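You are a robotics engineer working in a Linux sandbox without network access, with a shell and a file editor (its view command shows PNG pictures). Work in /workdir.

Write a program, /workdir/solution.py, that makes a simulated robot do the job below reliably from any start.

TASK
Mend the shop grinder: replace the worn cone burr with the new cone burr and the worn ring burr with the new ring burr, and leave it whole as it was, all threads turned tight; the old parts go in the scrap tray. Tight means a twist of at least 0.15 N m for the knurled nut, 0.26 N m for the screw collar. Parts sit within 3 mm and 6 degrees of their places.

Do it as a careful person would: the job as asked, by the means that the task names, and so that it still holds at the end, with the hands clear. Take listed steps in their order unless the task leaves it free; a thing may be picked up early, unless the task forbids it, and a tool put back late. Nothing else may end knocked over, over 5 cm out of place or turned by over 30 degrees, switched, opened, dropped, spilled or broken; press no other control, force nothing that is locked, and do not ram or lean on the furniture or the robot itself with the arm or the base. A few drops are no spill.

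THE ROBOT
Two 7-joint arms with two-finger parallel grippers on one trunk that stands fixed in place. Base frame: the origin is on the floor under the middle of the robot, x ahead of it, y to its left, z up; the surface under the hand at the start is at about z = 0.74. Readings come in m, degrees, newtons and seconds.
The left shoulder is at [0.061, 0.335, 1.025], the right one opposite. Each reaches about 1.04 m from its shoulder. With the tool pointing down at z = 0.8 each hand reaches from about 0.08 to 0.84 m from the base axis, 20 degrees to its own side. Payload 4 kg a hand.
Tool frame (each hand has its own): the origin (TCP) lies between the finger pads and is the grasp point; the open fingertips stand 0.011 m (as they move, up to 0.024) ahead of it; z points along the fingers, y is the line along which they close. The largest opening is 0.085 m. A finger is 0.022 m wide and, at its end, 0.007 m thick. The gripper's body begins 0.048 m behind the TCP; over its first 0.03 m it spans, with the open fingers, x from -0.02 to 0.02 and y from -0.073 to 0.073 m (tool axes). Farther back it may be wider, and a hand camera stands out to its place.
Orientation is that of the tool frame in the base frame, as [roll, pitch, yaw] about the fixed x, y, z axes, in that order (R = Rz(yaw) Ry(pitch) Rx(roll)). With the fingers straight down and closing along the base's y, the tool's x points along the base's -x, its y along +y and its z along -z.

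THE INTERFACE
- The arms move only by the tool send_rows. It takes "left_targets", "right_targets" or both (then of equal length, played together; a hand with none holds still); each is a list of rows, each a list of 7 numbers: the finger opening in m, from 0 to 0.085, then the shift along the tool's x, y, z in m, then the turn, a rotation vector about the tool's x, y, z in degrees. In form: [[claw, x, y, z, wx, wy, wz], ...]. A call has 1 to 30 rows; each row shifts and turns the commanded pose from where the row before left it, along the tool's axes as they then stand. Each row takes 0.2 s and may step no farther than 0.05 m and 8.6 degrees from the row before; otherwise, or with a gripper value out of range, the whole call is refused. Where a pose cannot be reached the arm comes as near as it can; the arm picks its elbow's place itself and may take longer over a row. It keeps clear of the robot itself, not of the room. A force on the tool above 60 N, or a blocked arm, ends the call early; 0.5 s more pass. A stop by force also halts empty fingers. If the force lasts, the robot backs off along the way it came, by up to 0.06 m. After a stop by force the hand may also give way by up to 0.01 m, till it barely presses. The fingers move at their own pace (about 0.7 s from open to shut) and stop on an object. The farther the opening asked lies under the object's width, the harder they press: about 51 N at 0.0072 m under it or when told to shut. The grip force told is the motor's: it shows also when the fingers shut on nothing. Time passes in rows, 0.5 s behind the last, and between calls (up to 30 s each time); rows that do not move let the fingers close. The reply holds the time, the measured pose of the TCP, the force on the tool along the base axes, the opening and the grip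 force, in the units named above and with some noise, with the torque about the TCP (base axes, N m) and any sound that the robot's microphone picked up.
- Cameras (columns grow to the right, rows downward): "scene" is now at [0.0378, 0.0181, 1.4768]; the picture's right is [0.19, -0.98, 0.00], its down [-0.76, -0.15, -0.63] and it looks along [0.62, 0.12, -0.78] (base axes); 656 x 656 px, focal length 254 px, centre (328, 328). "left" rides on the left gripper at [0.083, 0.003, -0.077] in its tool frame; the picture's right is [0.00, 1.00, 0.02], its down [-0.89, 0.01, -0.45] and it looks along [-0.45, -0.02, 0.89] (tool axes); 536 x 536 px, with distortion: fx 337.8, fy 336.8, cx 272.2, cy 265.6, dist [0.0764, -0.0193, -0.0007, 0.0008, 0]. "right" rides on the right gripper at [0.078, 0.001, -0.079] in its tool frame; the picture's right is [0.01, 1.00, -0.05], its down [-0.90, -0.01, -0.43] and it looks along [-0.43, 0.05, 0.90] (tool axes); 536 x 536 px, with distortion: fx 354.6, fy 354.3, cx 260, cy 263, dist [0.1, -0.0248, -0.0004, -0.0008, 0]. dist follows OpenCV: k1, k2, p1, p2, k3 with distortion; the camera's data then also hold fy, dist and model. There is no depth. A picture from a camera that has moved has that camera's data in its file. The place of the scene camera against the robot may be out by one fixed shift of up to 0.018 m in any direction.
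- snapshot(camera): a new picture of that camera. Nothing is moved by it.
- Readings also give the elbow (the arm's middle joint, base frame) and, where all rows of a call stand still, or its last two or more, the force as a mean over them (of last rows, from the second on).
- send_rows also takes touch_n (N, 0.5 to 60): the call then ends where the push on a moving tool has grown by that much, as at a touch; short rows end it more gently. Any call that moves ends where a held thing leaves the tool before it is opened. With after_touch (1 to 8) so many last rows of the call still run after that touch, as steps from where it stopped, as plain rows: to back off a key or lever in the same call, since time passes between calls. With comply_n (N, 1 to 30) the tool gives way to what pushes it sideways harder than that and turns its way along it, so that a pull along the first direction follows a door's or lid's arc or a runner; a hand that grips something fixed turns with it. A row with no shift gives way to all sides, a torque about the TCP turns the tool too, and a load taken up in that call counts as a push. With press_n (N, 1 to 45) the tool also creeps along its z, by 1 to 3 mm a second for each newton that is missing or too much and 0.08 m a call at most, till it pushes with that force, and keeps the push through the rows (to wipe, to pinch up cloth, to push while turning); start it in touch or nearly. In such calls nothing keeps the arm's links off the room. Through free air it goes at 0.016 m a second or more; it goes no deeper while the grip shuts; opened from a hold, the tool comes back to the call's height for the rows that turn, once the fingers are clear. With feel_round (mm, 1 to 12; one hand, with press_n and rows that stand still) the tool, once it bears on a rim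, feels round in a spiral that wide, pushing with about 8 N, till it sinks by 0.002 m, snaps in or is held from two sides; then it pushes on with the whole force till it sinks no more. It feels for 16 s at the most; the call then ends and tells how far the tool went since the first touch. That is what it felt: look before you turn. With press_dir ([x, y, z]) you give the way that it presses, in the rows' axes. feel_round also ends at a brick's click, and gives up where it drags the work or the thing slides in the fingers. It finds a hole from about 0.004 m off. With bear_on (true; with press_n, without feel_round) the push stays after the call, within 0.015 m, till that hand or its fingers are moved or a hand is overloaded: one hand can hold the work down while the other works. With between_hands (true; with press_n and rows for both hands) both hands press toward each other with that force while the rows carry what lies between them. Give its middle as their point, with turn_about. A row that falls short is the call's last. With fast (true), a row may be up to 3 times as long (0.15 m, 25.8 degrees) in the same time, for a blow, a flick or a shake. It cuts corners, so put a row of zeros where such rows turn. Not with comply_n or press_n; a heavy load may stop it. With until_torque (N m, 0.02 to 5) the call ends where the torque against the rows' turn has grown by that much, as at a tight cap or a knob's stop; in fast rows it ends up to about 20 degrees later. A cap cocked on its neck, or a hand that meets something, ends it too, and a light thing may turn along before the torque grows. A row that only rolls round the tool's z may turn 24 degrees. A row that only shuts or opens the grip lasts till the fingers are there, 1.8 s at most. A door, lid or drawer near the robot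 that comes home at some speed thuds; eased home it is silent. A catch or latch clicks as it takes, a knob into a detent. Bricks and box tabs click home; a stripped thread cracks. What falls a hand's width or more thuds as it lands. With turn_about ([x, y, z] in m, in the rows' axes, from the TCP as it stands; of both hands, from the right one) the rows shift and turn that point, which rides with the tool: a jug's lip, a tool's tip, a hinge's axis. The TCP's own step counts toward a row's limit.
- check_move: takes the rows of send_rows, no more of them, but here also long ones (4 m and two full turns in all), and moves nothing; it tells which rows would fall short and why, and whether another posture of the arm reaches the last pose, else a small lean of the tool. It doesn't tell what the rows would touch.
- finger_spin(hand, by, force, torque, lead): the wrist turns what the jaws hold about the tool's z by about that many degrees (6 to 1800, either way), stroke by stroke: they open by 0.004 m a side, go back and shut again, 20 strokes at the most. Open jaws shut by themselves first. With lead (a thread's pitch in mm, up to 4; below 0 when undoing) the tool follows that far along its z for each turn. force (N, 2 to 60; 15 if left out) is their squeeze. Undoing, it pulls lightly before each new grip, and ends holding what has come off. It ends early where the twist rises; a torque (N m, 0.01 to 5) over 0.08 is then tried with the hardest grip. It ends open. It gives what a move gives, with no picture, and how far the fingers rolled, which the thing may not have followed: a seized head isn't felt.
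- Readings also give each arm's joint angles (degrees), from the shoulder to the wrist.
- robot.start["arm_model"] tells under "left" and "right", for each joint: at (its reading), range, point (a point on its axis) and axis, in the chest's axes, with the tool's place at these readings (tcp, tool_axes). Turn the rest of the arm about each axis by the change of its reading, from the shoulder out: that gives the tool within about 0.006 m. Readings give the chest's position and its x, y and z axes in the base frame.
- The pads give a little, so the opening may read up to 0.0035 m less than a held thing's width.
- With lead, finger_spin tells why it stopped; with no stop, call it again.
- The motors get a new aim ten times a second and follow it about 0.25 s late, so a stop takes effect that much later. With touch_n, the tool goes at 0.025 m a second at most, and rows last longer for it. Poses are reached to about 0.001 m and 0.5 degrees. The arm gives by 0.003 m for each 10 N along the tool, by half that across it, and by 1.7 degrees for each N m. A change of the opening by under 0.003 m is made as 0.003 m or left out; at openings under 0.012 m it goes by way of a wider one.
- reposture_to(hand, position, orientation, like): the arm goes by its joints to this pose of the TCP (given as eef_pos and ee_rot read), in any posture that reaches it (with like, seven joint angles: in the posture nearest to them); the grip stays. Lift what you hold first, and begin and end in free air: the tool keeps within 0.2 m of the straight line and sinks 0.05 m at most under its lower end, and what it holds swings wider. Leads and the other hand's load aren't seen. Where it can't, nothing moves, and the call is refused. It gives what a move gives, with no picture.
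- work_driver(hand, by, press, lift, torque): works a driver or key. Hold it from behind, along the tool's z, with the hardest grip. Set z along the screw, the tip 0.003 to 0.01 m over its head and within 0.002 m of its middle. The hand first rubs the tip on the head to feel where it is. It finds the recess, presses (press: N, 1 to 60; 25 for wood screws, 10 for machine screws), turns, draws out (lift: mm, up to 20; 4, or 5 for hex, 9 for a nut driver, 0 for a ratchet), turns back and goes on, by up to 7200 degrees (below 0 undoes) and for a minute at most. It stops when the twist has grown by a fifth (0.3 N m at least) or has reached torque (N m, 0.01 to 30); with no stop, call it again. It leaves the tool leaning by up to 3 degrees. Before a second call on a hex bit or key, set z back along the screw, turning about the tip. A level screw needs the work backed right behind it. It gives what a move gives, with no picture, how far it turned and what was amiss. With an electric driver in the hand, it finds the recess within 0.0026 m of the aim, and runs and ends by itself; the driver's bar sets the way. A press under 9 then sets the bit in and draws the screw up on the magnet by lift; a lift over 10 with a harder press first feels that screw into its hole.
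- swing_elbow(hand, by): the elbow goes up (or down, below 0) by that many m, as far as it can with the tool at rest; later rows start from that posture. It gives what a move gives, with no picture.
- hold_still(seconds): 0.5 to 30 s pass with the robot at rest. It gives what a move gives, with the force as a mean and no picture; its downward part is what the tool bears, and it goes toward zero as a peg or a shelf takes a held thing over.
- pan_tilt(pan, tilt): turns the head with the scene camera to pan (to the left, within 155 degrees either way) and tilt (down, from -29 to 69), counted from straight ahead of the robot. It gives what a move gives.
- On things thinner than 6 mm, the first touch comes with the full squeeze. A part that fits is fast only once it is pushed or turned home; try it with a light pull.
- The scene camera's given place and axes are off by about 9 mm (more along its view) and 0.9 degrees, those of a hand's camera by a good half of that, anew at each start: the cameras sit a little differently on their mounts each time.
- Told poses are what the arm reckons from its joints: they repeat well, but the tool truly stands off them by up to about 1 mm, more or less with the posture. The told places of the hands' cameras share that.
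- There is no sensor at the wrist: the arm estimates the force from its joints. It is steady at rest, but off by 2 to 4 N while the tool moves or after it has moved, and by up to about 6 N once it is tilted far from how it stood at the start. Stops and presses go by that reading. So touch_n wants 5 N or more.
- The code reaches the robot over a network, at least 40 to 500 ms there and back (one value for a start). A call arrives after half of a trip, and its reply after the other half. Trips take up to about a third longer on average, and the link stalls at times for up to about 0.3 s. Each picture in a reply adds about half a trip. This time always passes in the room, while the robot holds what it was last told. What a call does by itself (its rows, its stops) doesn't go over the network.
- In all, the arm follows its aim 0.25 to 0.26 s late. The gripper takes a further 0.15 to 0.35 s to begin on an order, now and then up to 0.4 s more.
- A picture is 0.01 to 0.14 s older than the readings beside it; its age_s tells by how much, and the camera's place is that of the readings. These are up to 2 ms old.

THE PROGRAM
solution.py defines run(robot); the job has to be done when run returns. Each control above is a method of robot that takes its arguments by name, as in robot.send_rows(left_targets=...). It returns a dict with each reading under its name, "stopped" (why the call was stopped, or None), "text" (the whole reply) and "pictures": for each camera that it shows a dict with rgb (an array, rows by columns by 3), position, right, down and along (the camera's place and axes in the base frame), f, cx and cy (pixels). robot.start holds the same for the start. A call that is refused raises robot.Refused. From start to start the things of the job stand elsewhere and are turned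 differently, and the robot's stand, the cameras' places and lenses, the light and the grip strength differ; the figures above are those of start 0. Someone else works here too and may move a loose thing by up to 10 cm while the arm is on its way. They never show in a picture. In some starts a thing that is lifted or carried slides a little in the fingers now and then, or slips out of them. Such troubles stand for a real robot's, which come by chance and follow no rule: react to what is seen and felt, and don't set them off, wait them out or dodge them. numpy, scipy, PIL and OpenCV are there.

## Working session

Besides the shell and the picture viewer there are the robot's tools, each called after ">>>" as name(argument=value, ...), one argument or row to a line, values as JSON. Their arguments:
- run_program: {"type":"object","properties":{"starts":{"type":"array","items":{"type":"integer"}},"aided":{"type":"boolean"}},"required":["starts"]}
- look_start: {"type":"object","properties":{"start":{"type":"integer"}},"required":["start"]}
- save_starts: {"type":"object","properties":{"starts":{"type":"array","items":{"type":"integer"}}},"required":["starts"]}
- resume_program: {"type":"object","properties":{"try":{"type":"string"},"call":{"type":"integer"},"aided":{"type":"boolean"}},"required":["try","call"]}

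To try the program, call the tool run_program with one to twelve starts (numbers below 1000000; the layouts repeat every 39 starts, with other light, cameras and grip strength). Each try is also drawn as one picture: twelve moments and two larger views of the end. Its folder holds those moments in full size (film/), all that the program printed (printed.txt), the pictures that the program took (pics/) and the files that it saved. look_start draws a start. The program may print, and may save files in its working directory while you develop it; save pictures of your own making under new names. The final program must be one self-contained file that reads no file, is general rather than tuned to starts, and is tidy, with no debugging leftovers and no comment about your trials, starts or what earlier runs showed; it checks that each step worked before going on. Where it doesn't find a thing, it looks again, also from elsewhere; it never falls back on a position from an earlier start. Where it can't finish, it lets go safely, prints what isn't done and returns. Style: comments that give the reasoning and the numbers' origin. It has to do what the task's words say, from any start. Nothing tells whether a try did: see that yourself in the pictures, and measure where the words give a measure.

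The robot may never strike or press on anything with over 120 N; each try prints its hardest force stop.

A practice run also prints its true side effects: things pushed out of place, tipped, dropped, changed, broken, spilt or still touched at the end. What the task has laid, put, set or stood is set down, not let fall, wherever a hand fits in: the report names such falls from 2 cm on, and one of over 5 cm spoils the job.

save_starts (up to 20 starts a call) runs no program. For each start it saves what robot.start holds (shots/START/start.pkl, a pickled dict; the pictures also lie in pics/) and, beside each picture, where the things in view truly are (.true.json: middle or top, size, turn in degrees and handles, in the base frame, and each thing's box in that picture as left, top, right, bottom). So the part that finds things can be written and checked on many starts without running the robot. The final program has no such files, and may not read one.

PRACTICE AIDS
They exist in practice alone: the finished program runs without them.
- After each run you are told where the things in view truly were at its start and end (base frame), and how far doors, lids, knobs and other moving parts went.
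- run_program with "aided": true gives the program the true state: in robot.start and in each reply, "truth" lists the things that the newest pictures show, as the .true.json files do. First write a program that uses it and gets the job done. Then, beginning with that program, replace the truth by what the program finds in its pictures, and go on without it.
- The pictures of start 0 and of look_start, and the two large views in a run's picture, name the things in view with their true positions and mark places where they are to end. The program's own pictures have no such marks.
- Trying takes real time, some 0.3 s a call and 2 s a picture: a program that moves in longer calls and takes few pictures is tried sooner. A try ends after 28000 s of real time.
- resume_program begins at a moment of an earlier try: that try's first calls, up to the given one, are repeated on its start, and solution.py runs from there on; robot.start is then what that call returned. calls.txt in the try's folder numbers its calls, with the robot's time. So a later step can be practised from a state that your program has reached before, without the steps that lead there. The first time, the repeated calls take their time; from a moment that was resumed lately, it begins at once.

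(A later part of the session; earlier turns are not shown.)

>>> run_program(
  starts=[32,33,35,36],
  aided=true,
)

```text
start 32: the program crashed; ended at 109 s after 64 calls; force stops 0; side effects: gr lid is still touched; picture: runs/026_start32/film.png
truly, at the start (base frame, m): new cone burr middle [0.467, 0.025, 0.751], turned -141.0 degrees; new ring burr middle [0.569, 0.029, 0.75], turned 54.0 degrees; bean hopper middle [0.504, 0.233, 0.945], turned -82.0 degrees; hopper lid middle [0.504, 0.233, 1.0], turned -82.0 degrees; screw collar middle [0.504, 0.233, 0.884], turned -82.0 degrees; scrap tray top [0.573, 0.467, 0.743], turned -90.0 degrees; outlet gate middle [0.442, -0.089, 0.78], turned -64.0 degrees; slotted block middle [0.442, -0.089, 0.75], turned -64.0 degrees; white bush middle [0.519, -0.14, 0.752], turned -79.0 degrees
truly, at the end (base frame, m): new cone burr middle [0.467, 0.025, 0.751], turned -141.0 degrees; new ring burr middle [0.569, 0.029, 0.75], turned 54.0 degrees; bean hopper middle [0.504, 0.233, 0.945], turned -82.0 degrees; finger guard middle [0.504, 0.233, 0.945], turned -82.0 degrees; hopper lid middle [0.504, 0.233, 1.029], turned -82.0 degrees; screw collar middle [0.504, 0.233, 0.884], turned -82.0 degrees; scrap tray top [0.573, 0.467, 0.743], turned -90.0 degrees; scrap tray middle [0.573, 0.467, 0.754], turned -90.0 degrees; tumbler middle [0.338, 0.491, 0.785], turned 41.0 degrees; outlet gate middle [0.442, -0.089, 0.78], turned -64.0 degrees; star knob middle [0.614, -0.078, 0.755], turned -78.0 degrees; leaflet middle [0.845, 0.054, 0.863], turned -102.0 degrees; slotted block middle [0.442, -0.089, 0.75], turned -64.0 degrees
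Traceback (most recent call last):
  File "solution.py", line 1603, in run
    try: _run(_Proxy(robot))
         ~~~~^^^^^^^^^^^^^^^
  File "solution.py", line 1566, in run
    mender.mend()
    ~~~~~~~~~~~^^
  File "solution.py", line 1643, in _mend
    self.carry(part, self.park)
    ~~~~~~~~~~^^^^^^^^^^^^^^^^^
  File "solution.py", line 1515, in carry
    return deliver()
  File "solution.py", line 1281, in park
    for spot in self.bench.spots(part, arm.shoulder, lean):
                ~~~~~~~~~~~~~~~~^^^^^^^^^^^^^^^^^^^^^^^^^^
TypeError: Bench.spots() takes 3 positional arguments but 4 were given

start 33: the program crashed; ended at 112 s after 65 calls; force stops 0; side effects: gr lid is still touched; picture: runs/026_start33/film.png
truly, at the start (base frame, m): new cone burr middle [0.535, 0.129, 0.76], turned -25.0 degrees; new ring burr middle [0.634, 0.131, 0.759], turned 150.0 degrees; bean hopper middle [0.538, 0.251, 0.952], turned -82.0 degrees; hopper lid middle [0.538, 0.251, 1.006], turned -82.0 degrees; screw collar middle [0.538, 0.251, 0.891], turned -82.0 degrees; scrap tray top [0.623, 0.45, 0.752], turned -77.0 degrees; outlet gate middle [0.512, -0.113, 0.79], turned -113.0 degrees; slotted block middle [0.512, -0.113, 0.759], turned -113.0 degrees; white bush middle [0.596, -0.104, 0.761], turned -48.0 degrees
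truly, at the end (base frame, m): new cone burr middle [0.535, 0.129, 0.76], turned -25.0 degrees; new ring burr middle [0.634, 0.131, 0.759], turned 150.0 degrees; bean hopper middle [0.538, 0.251, 0.952], turned -82.0 degrees; finger guard middle [0.538, 0.251, 0.951], turned -82.0 degrees; hopper lid middle [0.538, 0.252, 1.034], turned -82.0 degrees; screw collar middle [0.538, 0.251, 0.891], turned -82.0 degrees; scrap tray top [0.623, 0.45, 0.752], turned -77.0 degrees; scrap tray middle [0.623, 0.45, 0.763], turned -77.0 degrees; leaflet middle [0.844, 0.218, 0.876], turned -78.0 degrees; outlet gate middle [0.512, -0.113, 0.79], turned -113.0 degrees
Traceback (most recent call last):
  File "solution.py", line 1603, in run
    try: _run(_Proxy(robot))
         ~~~~^^^^^^^^^^^^^^^
  File "solution.py", line 1566, in run
    mender.mend()
    ~~~~~~~~~~~^^
  File "solution.py", line 1643, in _mend
    self.carry(part, self.park)
    ~~~~~~~~~~^^^^^^^^^^^^^^^^^
  File "solution.py", line 1515, in carry
    return deliver()
  File "solution.py", line 1281, in park
    for spot in self.bench.spots(part, arm.shoulder, lean):
                ~~~~~~~~~~~~~~~~^^^^^^^^^^^^^^^^^^^^^^^^^^
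TypeError: Bench.spots() takes 3 positional arguments but 4 were given

start 35: the program crashed; ended at 109 s after 67 calls; force stops 0; side effects: gr lid is still touched; picture: runs/026_start35/film.png
truly, at the start (base frame, m): new cone burr middle [0.535, 0.033, 0.753], turned 14.0 degrees; new ring burr middle [0.766, 0.089, 0.752], turned 137.0 degrees; bean hopper middle [0.658, 0.115, 0.944], turned -93.0 degrees; hopper lid middle [0.658, 0.115, 0.998], turned -93.0 degrees; screw collar middle [0.658, 0.115, 0.883], turned -93.0 degrees; scrap tray top [0.768, 0.284, 0.745], turned -79.0 degrees; outlet gate middle [0.52, -0.226, 0.783], turned -42.0 degrees; slotted block middle [0.52, -0.226, 0.752], turned -42.0 degrees
truly, at the end (base frame, m): new cone burr middle [0.535, 0.033, 0.753], turned 14.0 degrees; new ring burr middle [0.766, 0.089, 0.752], turned 137.0 degrees; bean hopper middle [0.658, 0.115, 0.944], turned -93.0 degrees; finger guard middle [0.658, 0.115, 0.943], turned -93.0 degrees; hopper lid middle [0.657, 0.116, 1.025], turned -93.0 degrees; screw collar middle [0.658, 0.115, 0.883], turned -93.0 degrees; scrap tray top [0.768, 0.284, 0.745], turned -79.0 degrees; scrap tray middle [0.768, 0.284, 0.757], turned -79.0 degrees; leaflet middle [0.986, -0.014, 0.87], turned -107.0 degrees; outlet gate middle [0.52, -0.226, 0.783], turned -42.0 degrees
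Traceback (most recent call last):
  File "solution.py", line 1603, in run
    try: _run(_Proxy(robot))
         ~~~~^^^^^^^^^^^^^^^
  File "solution.py", line 1566, in run
    mender.mend()
    ~~~~~~~~~~~^^
  File "solution.py", line 1643, in _mend
    self.carry(part, self.park)
    ~~~~~~~~~~^^^^^^^^^^^^^^^^^
  File "solution.py", line 1515, in carry
    return deliver()
  File "solution.py", line 1281, in park
    for spot in self.bench.spots(part, arm.shoulder, lean):
                ~~~~~~~~~~~~~~~~^^^^^^^^^^^^^^^^^^^^^^^^^^
TypeError: Bench.spots() takes 3 positional arguments but 4 were given

start 36: the program crashed; ended at 112 s after 63 calls; force stops 0; side effects: gr lid is still touched; picture: runs/026_start36/film.png
truly, at the start (base frame, m): new cone burr middle [0.477, 0.089, 0.754], turned 44.0 degrees; new ring burr middle [0.595, 0.145, 0.753], turned -85.0 degrees; bean hopper middle [0.507, 0.256, 0.956], turned -78.0 degrees; hopper lid middle [0.507, 0.256, 1.012], turned -78.0 degrees; screw collar middle [0.507, 0.256, 0.892], turned -78.0 degrees; scrap tray top [0.553, 0.444, 0.745], turned -82.0 degrees
truly, at the end (base frame, m): new cone burr middle [0.477, 0.089, 0.754], turned 44.0 degrees; new ring burr middle [0.595, 0.145, 0.753], turned -85.0 degrees; bean hopper middle [0.507, 0.256, 0.956], turned -78.0 degrees; finger guard middle [0.507, 0.256, 0.955], turned -78.0 degrees; hopper lid middle [0.507, 0.255, 1.04], turned -78.0 degrees; screw collar middle [0.507, 0.256, 0.892], turned -78.0 degrees; scrap tray top [0.553, 0.444, 0.745], turned -82.0 degrees; scrap tray middle [0.553, 0.444, 0.755], turned -82.0 degrees; leaflet middle [0.817, 0.111, 0.866], turned -82.0 degrees
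Traceback (most recent call last):
  File "solution.py", line 1603, in run
    try: _run(_Proxy(robot))
         ~~~~^^^^^^^^^^^^^^^
  File "solution.py", line 1566, in run
    mender.mend()
    ~~~~~~~~~~~^^
  File "solution.py", line 1643, in _mend
    self.carry(part, self.park)
    ~~~~~~~~~~^^^^^^^^^^^^^^^^^
  File "solution.py", line 1515, in carry
    return deliver()
  File "solution.py", line 1281, in park
    for spot in self.bench.spots(part, arm.shoulder, lean):
                ~~~~~~~~~~~~~~~~^^^^^^^^^^^^^^^^^^^^^^^^^^
TypeError: Bench.spots() takes 3 positional arguments but 4 were given
```

```bash
cd /workdir && ls dev dev/src && wc -l dev/src/* && cat dev/src/50_job.py
```

```text
dev:
build.sh
c1.py
data.py
drill.py
drl.py
ed.py
falls.py
inject.py
lay.py
lg.sh
lib0.py
mont.py
p1.py
p10.py
p2.py
p3.py
p4.py
p5.py
p6.py
p7.py
p8.py
p9.py
src
src_020
src_022
src_024
sum.py
t_cal.py
t_cal2.py
t_elbow.py
t_fallen0.py
t_fallen1.py
t_find.py
t_hand.py
t_lay.py
t_lid.py
t_lid2.py
t_map.py
t_mask.py
t_moved.py
t_shape.py
t_slide.py
t_stage.py
t_wall.py
wrap.py

dev/src:
10_view.py
20_find.py
25_round.py
27_part.py
30_bench.py
40_arm.py
50_job.py
  136 dev/src/10_view.py
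   60 dev/src/20_find.py
  175 dev/src/25_round.py
   78 dev/src/27_part.py
  139 dev/src/30_bench.py
  222 dev/src/40_arm.py
  759 dev/src/50_job.py
 1569 total


TABLE = 0.74                          # about, by the task; the true height follows from a touch
SWINGS = np.arange(45.0, 316, 15)
MARGIN = 15 * MM                      # kept to everything while travelling
FAINT = 0.34                          # of its outline shows where a steel part lies and mirrors the table
TIP = 38                              # degrees each way; the ring burr tips off its top only beyond 64 in all
ATTEMPTS = 5                          # at each step
# Where a seat is felt for, along the tool's x and y. The fits take in a part from about 0.8 mm off;
# the jaws centre it along y, so the pattern is longer along x.
SEARCH = MM * np.array([(0, 0)] + [(side * x, side * y) for x, y in
                                   [(1.1, 0), (0.55, 0.95), (-0.55, 0.95), (2.2, 0), (1.65, 0.95), (-1.65, 0.95),
                                    (0, 1.9), (3.3, 0)] for side in (1, -1)])


class Mender:
    """Does the job with the left arm, which has the grinder and the tray on its side."""

    def __init__(self, robot):
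        self.robot = robot
        self.arm = Arm(robot, "left")
        self.axis = None                    # where the grinder's axis meets the table
        self.back = None                    # bearing from the grinder's front to its back
        self.stroke = SWINGS[[0, -1]]       # the swings between which the hand can turn over the grinder
        self.bench = None
        self.to_do = ["all of it"]

    # ---- Finding one's way about ----

    def sight_grinder(self):
        """Find the grinder roughly from the head, then measure its lid with the hand's camera."""
        arm = self.arm
        pan, tilt = self.robot.start["head pan, tilt"]
        for aside in (0, -20, 20):
            if aside:
                arm.claw, arm.mount[:] = OPEN, 0
                arm.move(at(arm.aim, TABLE + 0.45))
                arm.move(at(arm.shoulder + 0.45 * bearing(pan - 60), TABLE + 0.45), 90)
                self.robot.pan_tilt(pan=pan + aside, tilt=tilt)
            view = View(self.robot.snapshot(camera="scene")["pictures"]["scene"])
            xy, score = find_grinder(view, TABLE, 0.65 * bearing(pan + aside), 0.3)
            dev('coarse', xy, score)  #dev
            if score > (0.25 if aside else 0.33):
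                self.axis = at(xy, TABLE)
                self.ready_arm()
                try:
                    return self.calibrate()
                except Trouble as trouble:
                    print(f"Looking again, as {trouble}.")
        raise Trouble("the grinder is not to be seen")

    def ready_arm(self):
        """Bring the hand out over the table with the elbow upright, where it is clear of the wall."""
        arm = self.arm
        azimuth = arm.azimuth(self.axis) - 12
        place = at(arm.shoulder + 0.48 * bearing(azimuth), TABLE + 0.42)
        if self.bench:
            self.travel(place, 180)
        for swing in (np.clip(arm.attitude()[0], SWING_MIN, SWING_MAX), 180):
            try:
                return arm.reposture(place, 180, like=[17 - azimuth, 20, 22, 70, 0, 90, 0])
            except self.robot.Refused:
                dev('refused')  #dev
                arm.move(place, swing)

    def gaze(self, target, distance, swing, lean=0.0):
        """Look at a point from high above everything."""
        self.arm.move(self.arm.viewpoint(target, distance, swing, lean), swing, lean)
        return self.arm.look()

    def calibrate(self):
        """Measure the lid, and on its round rim how the hand camera truly sits."""
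        arm = self.arm
        views = [self.gaze(self.axis + UP * 0.25, 0.27, 180, 20)]
        lid = Part("lid", self.axis, 1.04)
        lid.foot = lid.likeness(views[0], 0.08)[1].foot
        views += [self.gaze(lid.top, 0.19, swing) for swing in (135, 45, 225, 315)]

        def retrace(views):
            # Until the mount is known, each view shows the rim at a place and size of its own.
            lid.traces = []
            for view in views:
                score, guess = lid.likeness(view, 0.035)
                dev('retrace', score, guess.scale)  #dev
                if score > 0.55:
                    guess.trace([view], 2 * MM)
                    lid.traces += guess.traces
            if len(lid.traces) < 4:
                raise Trouble("the grinder's lid is not to be seen")

        retrace(views)
        adjust([lid], views, [0, 2 * MM], 0.02, 0.05, arm.mount)
        dev('lid', lid.foot, lid.scale, arm.mount, lid.support())  #dev
        # Pictures taken around one axis hardly tell height from size; a touch on the knob does.
        lid.resize(lid.scale)
        knob = lid.foot + UP * (lid.height + tips_ahead(0))
        arm.claw = 0.0
        arm.move(knob + UP * 0.035, 225)
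        if not arm.feel(knob - UP * 0.03):
            raise Trouble("the lid's knob is not where it was seen")
        lid.foot = lid.foot + UP * (arm.place - knob)[2]
        arm.move(knob + UP * 0.035)
        arm.claw = OPEN
        views += [self.gaze(lid.top + 0.05 * bearing(arm.azimuth(knob) + side), 0.22, 180) for side in (-60, 60)]
        retrace(views)
        adjust([lid], views, [0, 2 * MM, 1.5 * MM], 0.3 * MM, 0.1, arm.mount)
        lid.resize(lid.scale)
        dev('lid', lid.foot, lid.scale, arm.mount, lid.support()); versus(self, lid)  #dev
        return lid, views

    def survey(self):
        """Find the grinder, the tray and the new burrs, and map what else stands about."""
        Arm(self.robot, "right").move(np.array([0.35, -0.42, 1.18]), 320)   # out of the way
        lid, views = self.sight_grinder()
        axis = self.axis = lid.foot - UP * lid.seat
        sides, _ = find_box(views, axis + UP * 8 * MM, 0.05, 0.115)   # the plate that it stands on
        self.back = min(sides, key=lambda side: abs(wrap(side - self.arm.azimuth(axis))))
        back, left = bearing(self.back), bearing(self.back + 90)
        tray = None
        for number, (ahead, aside) in enumerate([(-0.15, -0.2), (0, -0.33), (0.1, -0.13), (0.1, 0.13), (-0.15, 0.15),
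                                                 (0, 0.15), (0.15, 0.15), (0, 0)]):
            if tray and number >= 5:
                break
            views.append(self.overlook(axis + ahead * back + aside * left))
            tray = find_tray(views[-1], axis + 0.1 * back + 0.1 * left) or tray
        if not tray:
            raise Trouble("the scrap tray is not to be seen")
        sides, _ = find_box(views, axis + UP * 8 * MM, 0.05, 0.115)
        self.back = max(sides, key=lambda side: bearing(side) @ back)
        dev('back', self.back)  #dev

        old = [lid] + [Part(kind, axis, lid.scale, "worn" * ("burr" in kind)) for kind in list(KINDS)[1:]]
        new = [Part(kind, axis, lid.scale, "new") for kind in KINDS if "burr" in kind]
        hidden = []
        for burr in new:
            places = self.sightings(burr, views, Grid(axis - 0.1 * left, [0.33, 0.42], 1.5 * MM), 3, new)
            if places:
                burr.foot = places[0]
            else:
                hidden.append(burr)
            versus(self, burr)  #dev
        self.bench = Bench(views, axis, bearing(self.back), tray, old + new)
        dump('bench', self.bench.heights, self.bench.bare, axis, self.arm.mount, lid.scale)  #dev
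        for burr in hidden:
            self.locate(burr)
        return old, new

    def sightings(self, part, views, grid, agree, parts):
        """Places where `agree` views show a part's outline and no other part is known, the likeliest first."""
        poses = part.poses(grid.centre, 15)
        scores = [np.sort([ndimage.maximum_filter(pose.match(view, grid), 3) for view in views], 0)[-agree:].mean(0)
                  for pose in poses]
        score, which = np.max(scores, 0), np.argmax(scores, 0)
        for middle, radius in [(self.axis, 0.06)] + [(other.foot, other.radius) for other in parts if other is not part]:
            score[grid.distances(middle) < radius] = 0
        places, enough = [], max(0.8 * score.max(), 0.48) if part.face == "foot" else FAINT
        while score.max() > enough and len(places) < 4:
            xy, best = grid.best(score)
            score[grid.distances(xy) < 0.02] = 0
            pose = poses[which[grid.index(xy)]]
            pose.foot = at(xy, grid.centre[2])
            if part.face == "foot" or not self.bench.was_there(pose, best):
                dev('sighting', part.name, xy, best, pose.face)  #dev
                places.append(pose.foot)
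        return places

    def overlook(self, target):
        """Look down at a place from above everything, with the hand kept off the walls and the shoulder."""
        arm = self.arm
        for wall in (bearing(self.back), bearing(self.back + 90)):
            target = target - wall * max((target - self.axis) @ wall - 0.15, 0)
        far = np.clip(np.linalg.norm((target - arm.shoulder)[:2]), 0.3, 0.8)
        target = at(arm.shoulder + far * bearing(arm.azimuth(target)), self.axis[2])
        # The camera looks back from beyond the hand; the less the hand leans, the farther out it can stay.
        lean = min(100 * (far - 0.3), 20)
        arm.claw = OPEN
        self.travel(arm.viewpoint(target, 0.49, 180, lean), 180, lean)
        return arm.look()

    def sight_tray(self):
        middle, along, _ = self.bench.tray
        for target in [middle] + [middle + 0.1 * bearing(self.back + side) for side in (0, 180, 270)]:
            tray = find_tray(self.overlook(target), middle)
            dev('tray', tray, self.bench.tray)  #dev
            if tray:
                return self.bench.set_tray((tray[0], tray[1] * np.sign(tray[1] @ along), tray[2]))
        raise Trouble("the scrap tray is not to be found")

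    def inspect(self, part, foot):
        """Look closely at a place from several sides; True if the part is there, which is then measured."""
        arm = self.arm
        for height in np.arange(max(part.height + 0.065, 0.09), TALLEST, 0.02):
            lean = arm.least_lean(foot + UP * height)
            place = arm.place_for(foot, UP * height, 180, lean)
            (low, high), room = self.free_swings(place, 12 * MM, lean)
            if room >= 12 * MM:
                break
        middle = np.clip(180, low + 45, high - 45)
        swings = (middle - 45, middle + 45) if part.face == "foot" else np.linspace(low, high, 3)
        arm.claw, views = OPEN, []
        for swing in sorted(swings, reverse=bool(arm.attitude()[0] > middle)):
            self.travel(place, swing, lean)
            views.append(arm.look())
        # It may stand on the mat, the tray's floor or the grinder's plate.
        poses = [pose for raised in range(-2, 18, 2) for pose in part.poses(foot + UP * raised * MM, 6)]
        scores = [pose.snap(views, 15 * MM, 0.75 * MM) for pose in poses]
        dev('inspect', part.name, height, [s for s, p in zip(scores, poses) if p.face == 'foot'], {f: round(max(s for s, p in zip(scores, poses) if p.face == f), 2).item() for f in {p.face for p in poses}})  #dev
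        seen = poses[np.argmax(scores)]
        if max(scores) < (FAINT if seen.face == "side" else 0.45):
            return False
        if seen.face != "foot":
            part.rest(seen.face)
            part.foot, part.yaw = seen.foot, seen.yaw
            dev('FALLEN', part.name, part.face, part.foot, part.yaw)  #dev
            return True
        adjust([seen], views, [1.5 * MM, MM], 2 * MM, 0.002)
        dev('inspect dz', (seen.foot[2] - foot[2]) / MM, seen.support())  #dev
        if any(np.linalg.norm(seen.top - other.top) < 6 * MM for other in self.bench.parts if other is not part):
            return False
        if part.kind == "cone burr":
            # Its slot is 9.7 by 6.9 mm; on the shaft the long sides face the grinder's front and back.
            sides, offsets = find_box(views, seen.top, 2.8 * MM, 6.5 * MM)
            spans = offsets[:2] + offsets[2:]
            dev('slot', spans, sides[np.argmin(spans)])  #dev
            if np.abs(np.sort(spans) / part.scale - [6.9 * MM, 9.7 * MM]).max() > 1.3 * MM:
                return False
            part.yaw = sides[np.argmin(spans)] - self.back
        part.rest("foot")
        # The height as seen and as expected are both good to about a millimetre.
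        raised = seen.foot[2] - foot[2]
        part.foot = seen.foot - UP * raised / 2 * (abs(raised) < 2.8 * MM)
        versus(self, part)  #dev
        return True

    def locate(self, part):
        """Make sure of where a part stands on the table: it may have fallen, or someone may have moved it."""
        last = at(part.foot, self.axis[2])
        if np.linalg.norm(last - self.axis) > 0.05:
            part.foot = last
            if self.inspect(part, last):
                return
        for number, half in enumerate((0.13, 0.13, 0.25, 0.4)):
            views = [self.overlook(last + 0.45 * half * bearing(side + 60 * number)) for side in (0, 120, 240)]
            for place in self.sightings(part, views, Grid(last, half, 1.5 * MM), 2, self.bench.parts):
                if self.inspect(part, place):
                    return
        part.rest(None)   # it may have been knocked over
        raise Trouble(f"the {part.name} is not to be found")

    # ---- Moving among the things on the table ----

    def gap(self, place, axes, opening, but=None):
        """Room left around the hand, and what it holds, at a pose."""
        arm, balls = self.arm, hand_balls(opening)
        if arm.held:
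            edge = rim(arm.hold, arm.held.radius, np.arange(16) * np.pi / 8)
            balls = np.vstack([balls, np.column_stack([edge, np.zeros(16)])])
        balls[:, :3] = place + balls[:, :3] @ axes.T
        return self.bench.gap(balls, but or arm.held) if self.bench else np.inf

    def room(self, place, swing, lean, opening, but=None):
        """The same for a posture, and for the arm too.

        The elbow is kept 7 cm inside the table's edge by the wall, and the wrist 0.3 m from the
        shoulder; nearer, the folded arm would strike out backward.
        """
        arm = self.arm
        axes = arm.posture(place, swing, lean)
        elbow = (arm.elbow_at(place, swing) - self.axis) @ bearing(self.back + 90)
        return min(self.gap(place, axes, opening, but), self.bench.left_edge - 0.07 - elbow,
                   np.linalg.norm(place - WRIST * axes[:, 2] - arm.shoulder) - 0.3)
< truncated lines 337-501 >
...f abs(wrap(arm.twist)) > 90 else -TIP
        if self.tipping_room(spot, swing) < 0 or not self.set_down(spot, swing):
            raise Trouble(f"there is no room to stand up the {part.name}")
        arm.shift(arm.place + UP * 4 * MM)   # the fingers' corners dip as they tilt
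        arm.tilt(part.in_jaws, -angle)
        if arm.grip(part):
            arm.shift(arm.aim + UP * 0.025, 10 * MM)
            arm.tilt(part.in_jaws, 2 * angle)
            arm.feel(arm.aim - UP * 0.04)
            arm.release()
            part.foot, angle = spot, -angle
        arm.shift(arm.aim - arm.aim_axes[:, 2] * 0.06, 10 * MM)
        arm.tilt(np.zeros(3), angle)
        dev('tipped elbow', arm.elbow_drift())  #dev

    def set_down(self, foot, swing, lean=0.0, slack=7 * MM):
        """Stand the held part at a place; False, and still holding it, if something is in the way."""
        arm, part = self.arm, self.arm.held
        place = arm.place_for(foot, arm.hold, swing, lean)
        self.travel(place + UP * 0.1, swing, lean)
        self.go(place + UP * 0.05, swing, lean, 10 * MM)
        borne = self.lower(place, 12 * MM)
        dev('set', part.name, borne, (arm.place - place) / MM)  #dev
        if not (borne and self.sunk_to(foot[2] + slack)):
            self.go(arm.aim + UP * 0.03, swing, lean)
            return False
        arm.release()
        versus(self, part)  #dev
        return True

    def park(self, lean=0.0, swings=SWINGS):
        """Stand the held part on a bare place of the table."""
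        arm, part = self.arm, self.arm.held
        slack = 7 * MM
        for wanted in (12 * MM, 0):
            for spot in self.bench.spots(part, arm.shoulder, lean):
                swing = self.best_swing(spot, arm.hold, part.opening, swings, lean)
                place = arm.place_for(spot, arm.hold, swing, lean)
                if self.room(place, swing, lean, part.opening) > wanted:
                    if self.set_down(spot, swing, lean, slack):
                        return self.withdraw(part)
                    slack += 6 * MM   # if it is held up at one place after another, it hangs lower than was seen
        raise Trouble(f"there is no room for the {part.name}")

    def scrap(self):
        """Stand the held burr in the tray, the ring toward one end and the cone toward the other."""
        arm, bench, part = self.arm, self.bench, self.arm.held
        middle, along, _ = bench.tray
        # The tray is about 140 by 100 mm inside, and its floor 4 mm thick.
        spot = at(middle + along * (0.02 if part.kind == "ring burr" else -0.036), self.axis[2] + 4 * MM)
        if self.set_down(spot, self.best_swing(spot, arm.hold, part.opening)):
            self.withdraw(part)
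        else:
            self.park()
        self.sight_tray()
        if not bench.in_tray(part):
            raise Trouble(f"the {part.name} is not in the tray")

    # ---- Work on the grinder ----

    def find_axis(self, nut):
        """Refine the grinder's axis on the nut, which sits on the shaft itself."""
        arm = self.arm
        place = nut.top + UP * 0.045
        (low, high), _ = self.free_swings(place, 5 * MM)
        arm.claw, views = OPEN, []
        for swing in np.linspace(high, low, 4):
            self.travel(place, swing)
            views.append(arm.look())
        face = Round(KINDS["nut"][0][1:], KINDS["nut"][1], nut.foot, nut.scale)
        score = face.snap(views, 6 * MM, 0.5 * MM)
        adjust([face], views, [2 * MM, MM], 2 * MM, 0.02)
        dev('axis', score, (face.foot - nut.foot) / MM, face.scale, face.support())  #dev
        if score > 0.3 and np.linalg.norm((face.foot - self.axis)[:2]) < 2.5 * MM:
            self.axis[:2] = face.foot[:2]
        self.stroke, _ = self.free_swings(nut.top + UP * 0.035, 5 * MM)
        dev('stroke', self.stroke)  #dev

    def on_grinder(self, part):
        """Whether a part sits on the grinder; if so, it is measured.

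        The hopper would tip under a finger, so it is looked at. The others are told from the round
        parts below them by resting the half-shut fingers on their top, which repeats to 0.3 mm.
        """
        arm = self.arm
        foot = at(self.axis, part.home or self.axis[2] + part.seat)
        if np.linalg.norm((part.foot - foot)[:2]) > 0.05:
            return False
        part.foot = foot
        if part.kind == "hopper":
            return self.inspect(part, foot)
        arm.claw = max(part.width - 11 * MM, 14 * MM)
        place = foot + UP * (part.height + tips_ahead(arm.claw))
        self.travel(place + UP * (part.entry + 0.02), np.mean(self.stroke))
        touched = self.lower(place, 6.5 * MM)
        dev('top', part.name, touched, (arm.place - place) / MM)  #dev
        if touched:
            part.foot = foot + UP * (arm.place - place)[2]
        self.go(arm.aim + UP * 0.025)
        return touched

    def sits_home(self, part, slack=1.5 * MM):
        """Whether a part sits as low as it did at first; the hopper's height is only seen, not felt."""
        return (self.on_grinder(part) and part.foot[2] < part.home + slack + MM * (part.kind == "hopper")
                and np.linalg.norm((part.foot - self.axis)[:2]) < 2.5 * MM)

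    def unscrew(self, part):
        """Turn the held part off its thread, stroke by stroke, until it follows a light pull."""
        arm, place, foot = self.arm, self.arm.aim, part.foot
        low, high = self.stroke
        lead = THREADS[part.kind][0] * MM * (high - low) / 360
        for run in np.arange(lead, 1.5 * LONGEST_THREAD, lead):
            rise = UP * min(run, LONGEST_THREAD)
            arm.move(place + rise, high)
            before = arm.place
            arm.shift(place + rise + UP * 5 * MM, 2.5 * MM)
            dev('pull', (arm.place - before)[2] / MM)  #dev
            if (arm.place - before)[2] > 2 * MM:
                part.thread = part.thread or foot[2] + rise[2] - lead / 2 - part.home
                return
            arm.shift(place + rise)
            arm.release()
            arm.move(place + rise, low)
            part.foot = foot + rise
            if not arm.grip(part):
                break
        raise Trouble(f"the {part.name} does not come off its thread")

    def take_off(self, part):
        """Lift a part off the grinder; False if the jaws do not find it."""
        arm = self.arm
        part.home = part.home or part.foot[2]
        swing = self.best_swing(part.foot + UP * part.waist, part.in_jaws, part.opening, but=part)
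        if not self.take_hold(part, self.stroke[0] if part.kind in THREADS else swing):
            return False
        if part.kind in THREADS:
            self.unscrew(part)
        arm.shift(arm.aim + UP * 6 * MM, 1.5 * MM)
        self.go(arm.aim + UP * (part.entry + 0.015), step=5 * MM)
        return True

    def line_up(self, foot, swing):
        """Bring the held part down to just over a place.

        The joints stick and slip by up to a millimetre, so each step makes up for half of the miss.
        """
        arm = self.arm
        place = arm.place_for(foot, arm.hold, swing)
        self.go(place + UP * 10 * MM, swing, step=5 * MM)
        for short in (7, 5.5, 4.5, 4, 3.5, 3, 2.5):
            miss = at(foot - arm.held_foot(), 0)
            if short < 5 and np.linalg.norm(miss) < 0.35 * MM:
                break
            arm.shift(at(arm.aim + miss / 2, place[2] + short * MM))
        dev('lined', short, (arm.held_foot() - foot) / MM)  #dev

    def seat(self, part):
        """Lower the held part into its place, or onto its thread, feeling about if it lands on an edge."""
        arm = self.arm
        foot, entry = at(self.axis, part.home + part.thread), at(self.axis, part.home + part.entry)
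        swing = self.stroke[1] if part.kind in THREADS else 180
        if part.kind in ("lid", "hopper", "cone burr"):
            # These go back turned as they were; the cone's slot fits both ways round.
            for _ in range(3):
                swing = -arm.twist - arm.azimuth(arm.place_for(foot, arm.hold, swing))
                swing = np.clip(180 + wrap(swing - 180, 180 if part.kind == "cone burr" else 360), SWING_MIN, SWING_MAX)
        self.travel(arm.place_for(at(foot, max(entry[2], self.axis[2] + 0.175) + 0.02), arm.hold, swing), swing)
        # It is in once it is past half way; the cone may still land on the shaft's flats, 21 mm up.
        low_enough = foot[2] + np.clip((entry - foot)[2] / 2, 1.8 * MM, 10 * MM)
        for number, aside in enumerate(SEARCH):
            twist = (0, 4, -4)[number % 3] if part.kind == "cone burr" else 0
            self.line_up(entry + at(arm.axes[:, :2] @ aside, 1.5 * MM), swing + twist)
            arm.feel(arm.aim + UP * (foot[2] - arm.held_foot()[2] - 6 * MM))
            dev('seat', part.name, aside / MM, (arm.held_foot() - foot) / MM)  #dev
            if self.sunk_to(low_enough):
                return
        raise Trouble(f"the {part.name} does not go into its place")

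    def turn_in(self, place, swing):
        """One stroke down a thread; True if it ends at the stop.

        The torque reading jumps by up to 0.3 N m on its own, so a stop counts only if the next try
        gets no further.
        """
        arm = self.arm
        reached = np.inf
        while arm.move(place, swing, until_torque=0.28):
            if arm.attitude()[0] > reached - 8:
                return True
            reached = arm.attitude()[0]
        return False

    def tighten(self, part, place):
        """Twist a part tight; True if the wrist felt it. Weak or slippery pads may need the smaller margin."""
        arm = self.arm
        pitch, tight = THREADS[part.kind]
        for margin in (0.2, 0.1):
            arm.move(place, np.mean(self.stroke) + 40)
            stopped = arm.read(self.robot.finger_spin(hand="left", by=80, force=40, torque=tight + margin, lead=pitch))
            arm.adopt()
            arm.jaws(part.opening)
            if "torque asked" in (stopped or ""):
                return True
        return False

    def screw_down(self, part):
        """Run the held part down its thread and, once it sits as low as before, tighten it."""
        arm = self.arm
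        low, high = self.stroke
        lead = THREADS[part.kind][0] * MM / 360
        # The hand keeps 1 mm (3 N) ahead of the part, so that the thread catches.
        begin, run, stops = at(self.axis, arm.place[2] - MM), 0.0, 0
        while run < part.thread + 4 * MM and stops < 3:
            place = begin - UP * min(run + lead * (high - low), part.thread - MM)
            at_stop = self.turn_in(place, low)
            run, stops = run + lead * (high - arm.attitude()[0]), stops + at_stop
            arm.release()
            dev('turned', part.name, round(run / MM, 2), 'of', round(part.thread / MM, 2), at_stop)  #dev
            if at_stop or run > part.thread + 1.5 * MM:
                self.withdraw(part)
                # One turn is 0.75 mm or more; a stop that stays where it is needs less proof.
                home = self.sits_home(part, 0.45 * MM * max(stops, 1))
                place = arm.place_for(part.foot + UP * part.waist, part.in_jaws, 180)
                arm.jaws(part.opening)
                self.lower(place)
                if home and self.tighten(part, place):
                    return
            arm.move(place, high)
            if not arm.grip(part):
                break
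        raise Trouble(f"the {part.name} does not get tight")

    def put_on(self):
        """Fit the held part to the grinder."""
        part = self.arm.held
        self.seat(part)
        if part.kind in THREADS:
            self.screw_down(part)
        else:
            self.arm.release()
        self.withdraw(part)
        if not self.sits_home(part):
            raise Trouble(f"the {part.name} does not sit right")
        versus(self, part)  #dev

    # ---- The job ----

    def stand_back(self):
        """After a mishap: get the hand empty and clear."""
        arm = self.arm
        if not arm.held:
            arm.jaws(arm.claw + 10 * MM)
        elif arm.feel(arm.aim + UP * 10 * MM):
            arm.release()   # it is stuck on the grinder
        self.go(arm.aim + UP * 0.04, *arm.attitude(), 5 * MM)
        if arm.held:
            self.park()

    def carry(self, part, deliver):
        """Fetch a part from wherever it is and deliver it; after a mishap, begin anew."""
        for attempt in range(ATTEMPTS):
            try:
                if attempt:
                    self.stand_back()
                dev('carry', part.name, attempt, 'elbow', self.arm.elbow_drift())  #dev
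                if not -0.07 < self.arm.elbow_drift() < 0.015:
                    self.ready_arm()
                if not (self.on_grinder(part) and self.take_off(part)):
                    self.pick_up(part)
                return deliver()
            except Trouble as trouble:
                print(f"Beginning this step anew, as {trouble}.")
        raise Trouble(f"the {part.name} gave trouble {ATTEMPTS} times")

    def discard(self, part):
        """Take a worn burr to the tray. Once it is out of the grinder, trouble with it holds up nothing else."""
        try:
            self.sight_tray()
            self.carry(part, self.scrap)
        except Trouble as trouble:
            self.stand_back()
            if self.on_grinder(part):
                raise
            print(f"The {part.name} is not set down in the tray, as {trouble}.")

    def mend(self):
        old, new = self.survey()
        fresh = {part.kind: part for part in old + new}
        self.to_do = [f"take off the {part.name}" for part in old]
        self.to_do += [f"fit the {fresh[part.kind].name}" for part in reversed(old)]
        for part in old:
            if part.kind == "collar":
                self.find_axis(fresh["nut"])
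            if fresh[part.kind] is part:
                self.carry(part, self.park)
            else:
                self.discard(part)
            self.to_do.pop(0)
        for part in reversed(old):
            fresh[part.kind].home = part.home
            self.carry(fresh[part.kind], self.put_on)
            self.to_do.pop(0)
        self.travel(self.axis + 0.15 * bearing(self.back - 100) + UP * 0.42, 180)

    def give_up(self):
        """Put down what the hand may still hold, and raise it clear of everything."""
        arm = self.arm
        try:
            self.stand_back()
        except Trouble:
            if arm.held:
                part = arm.part_with()
                arm.feel(at(arm.aim, self.axis[2]), 5 * MM)
                arm.jaws(part.opening)
        arm.move(at(arm.aim, TABLE + 0.42), *arm.attitude())


def run(robot):
    mender = Mender(robot)
    try:
        mender.mend()
    except (Trouble, robot.Refused) as trouble:
        print(f"Stopped, as {trouble}. Not done: {', '.join(mender.to_do)}.")
        mender.give_up()
```

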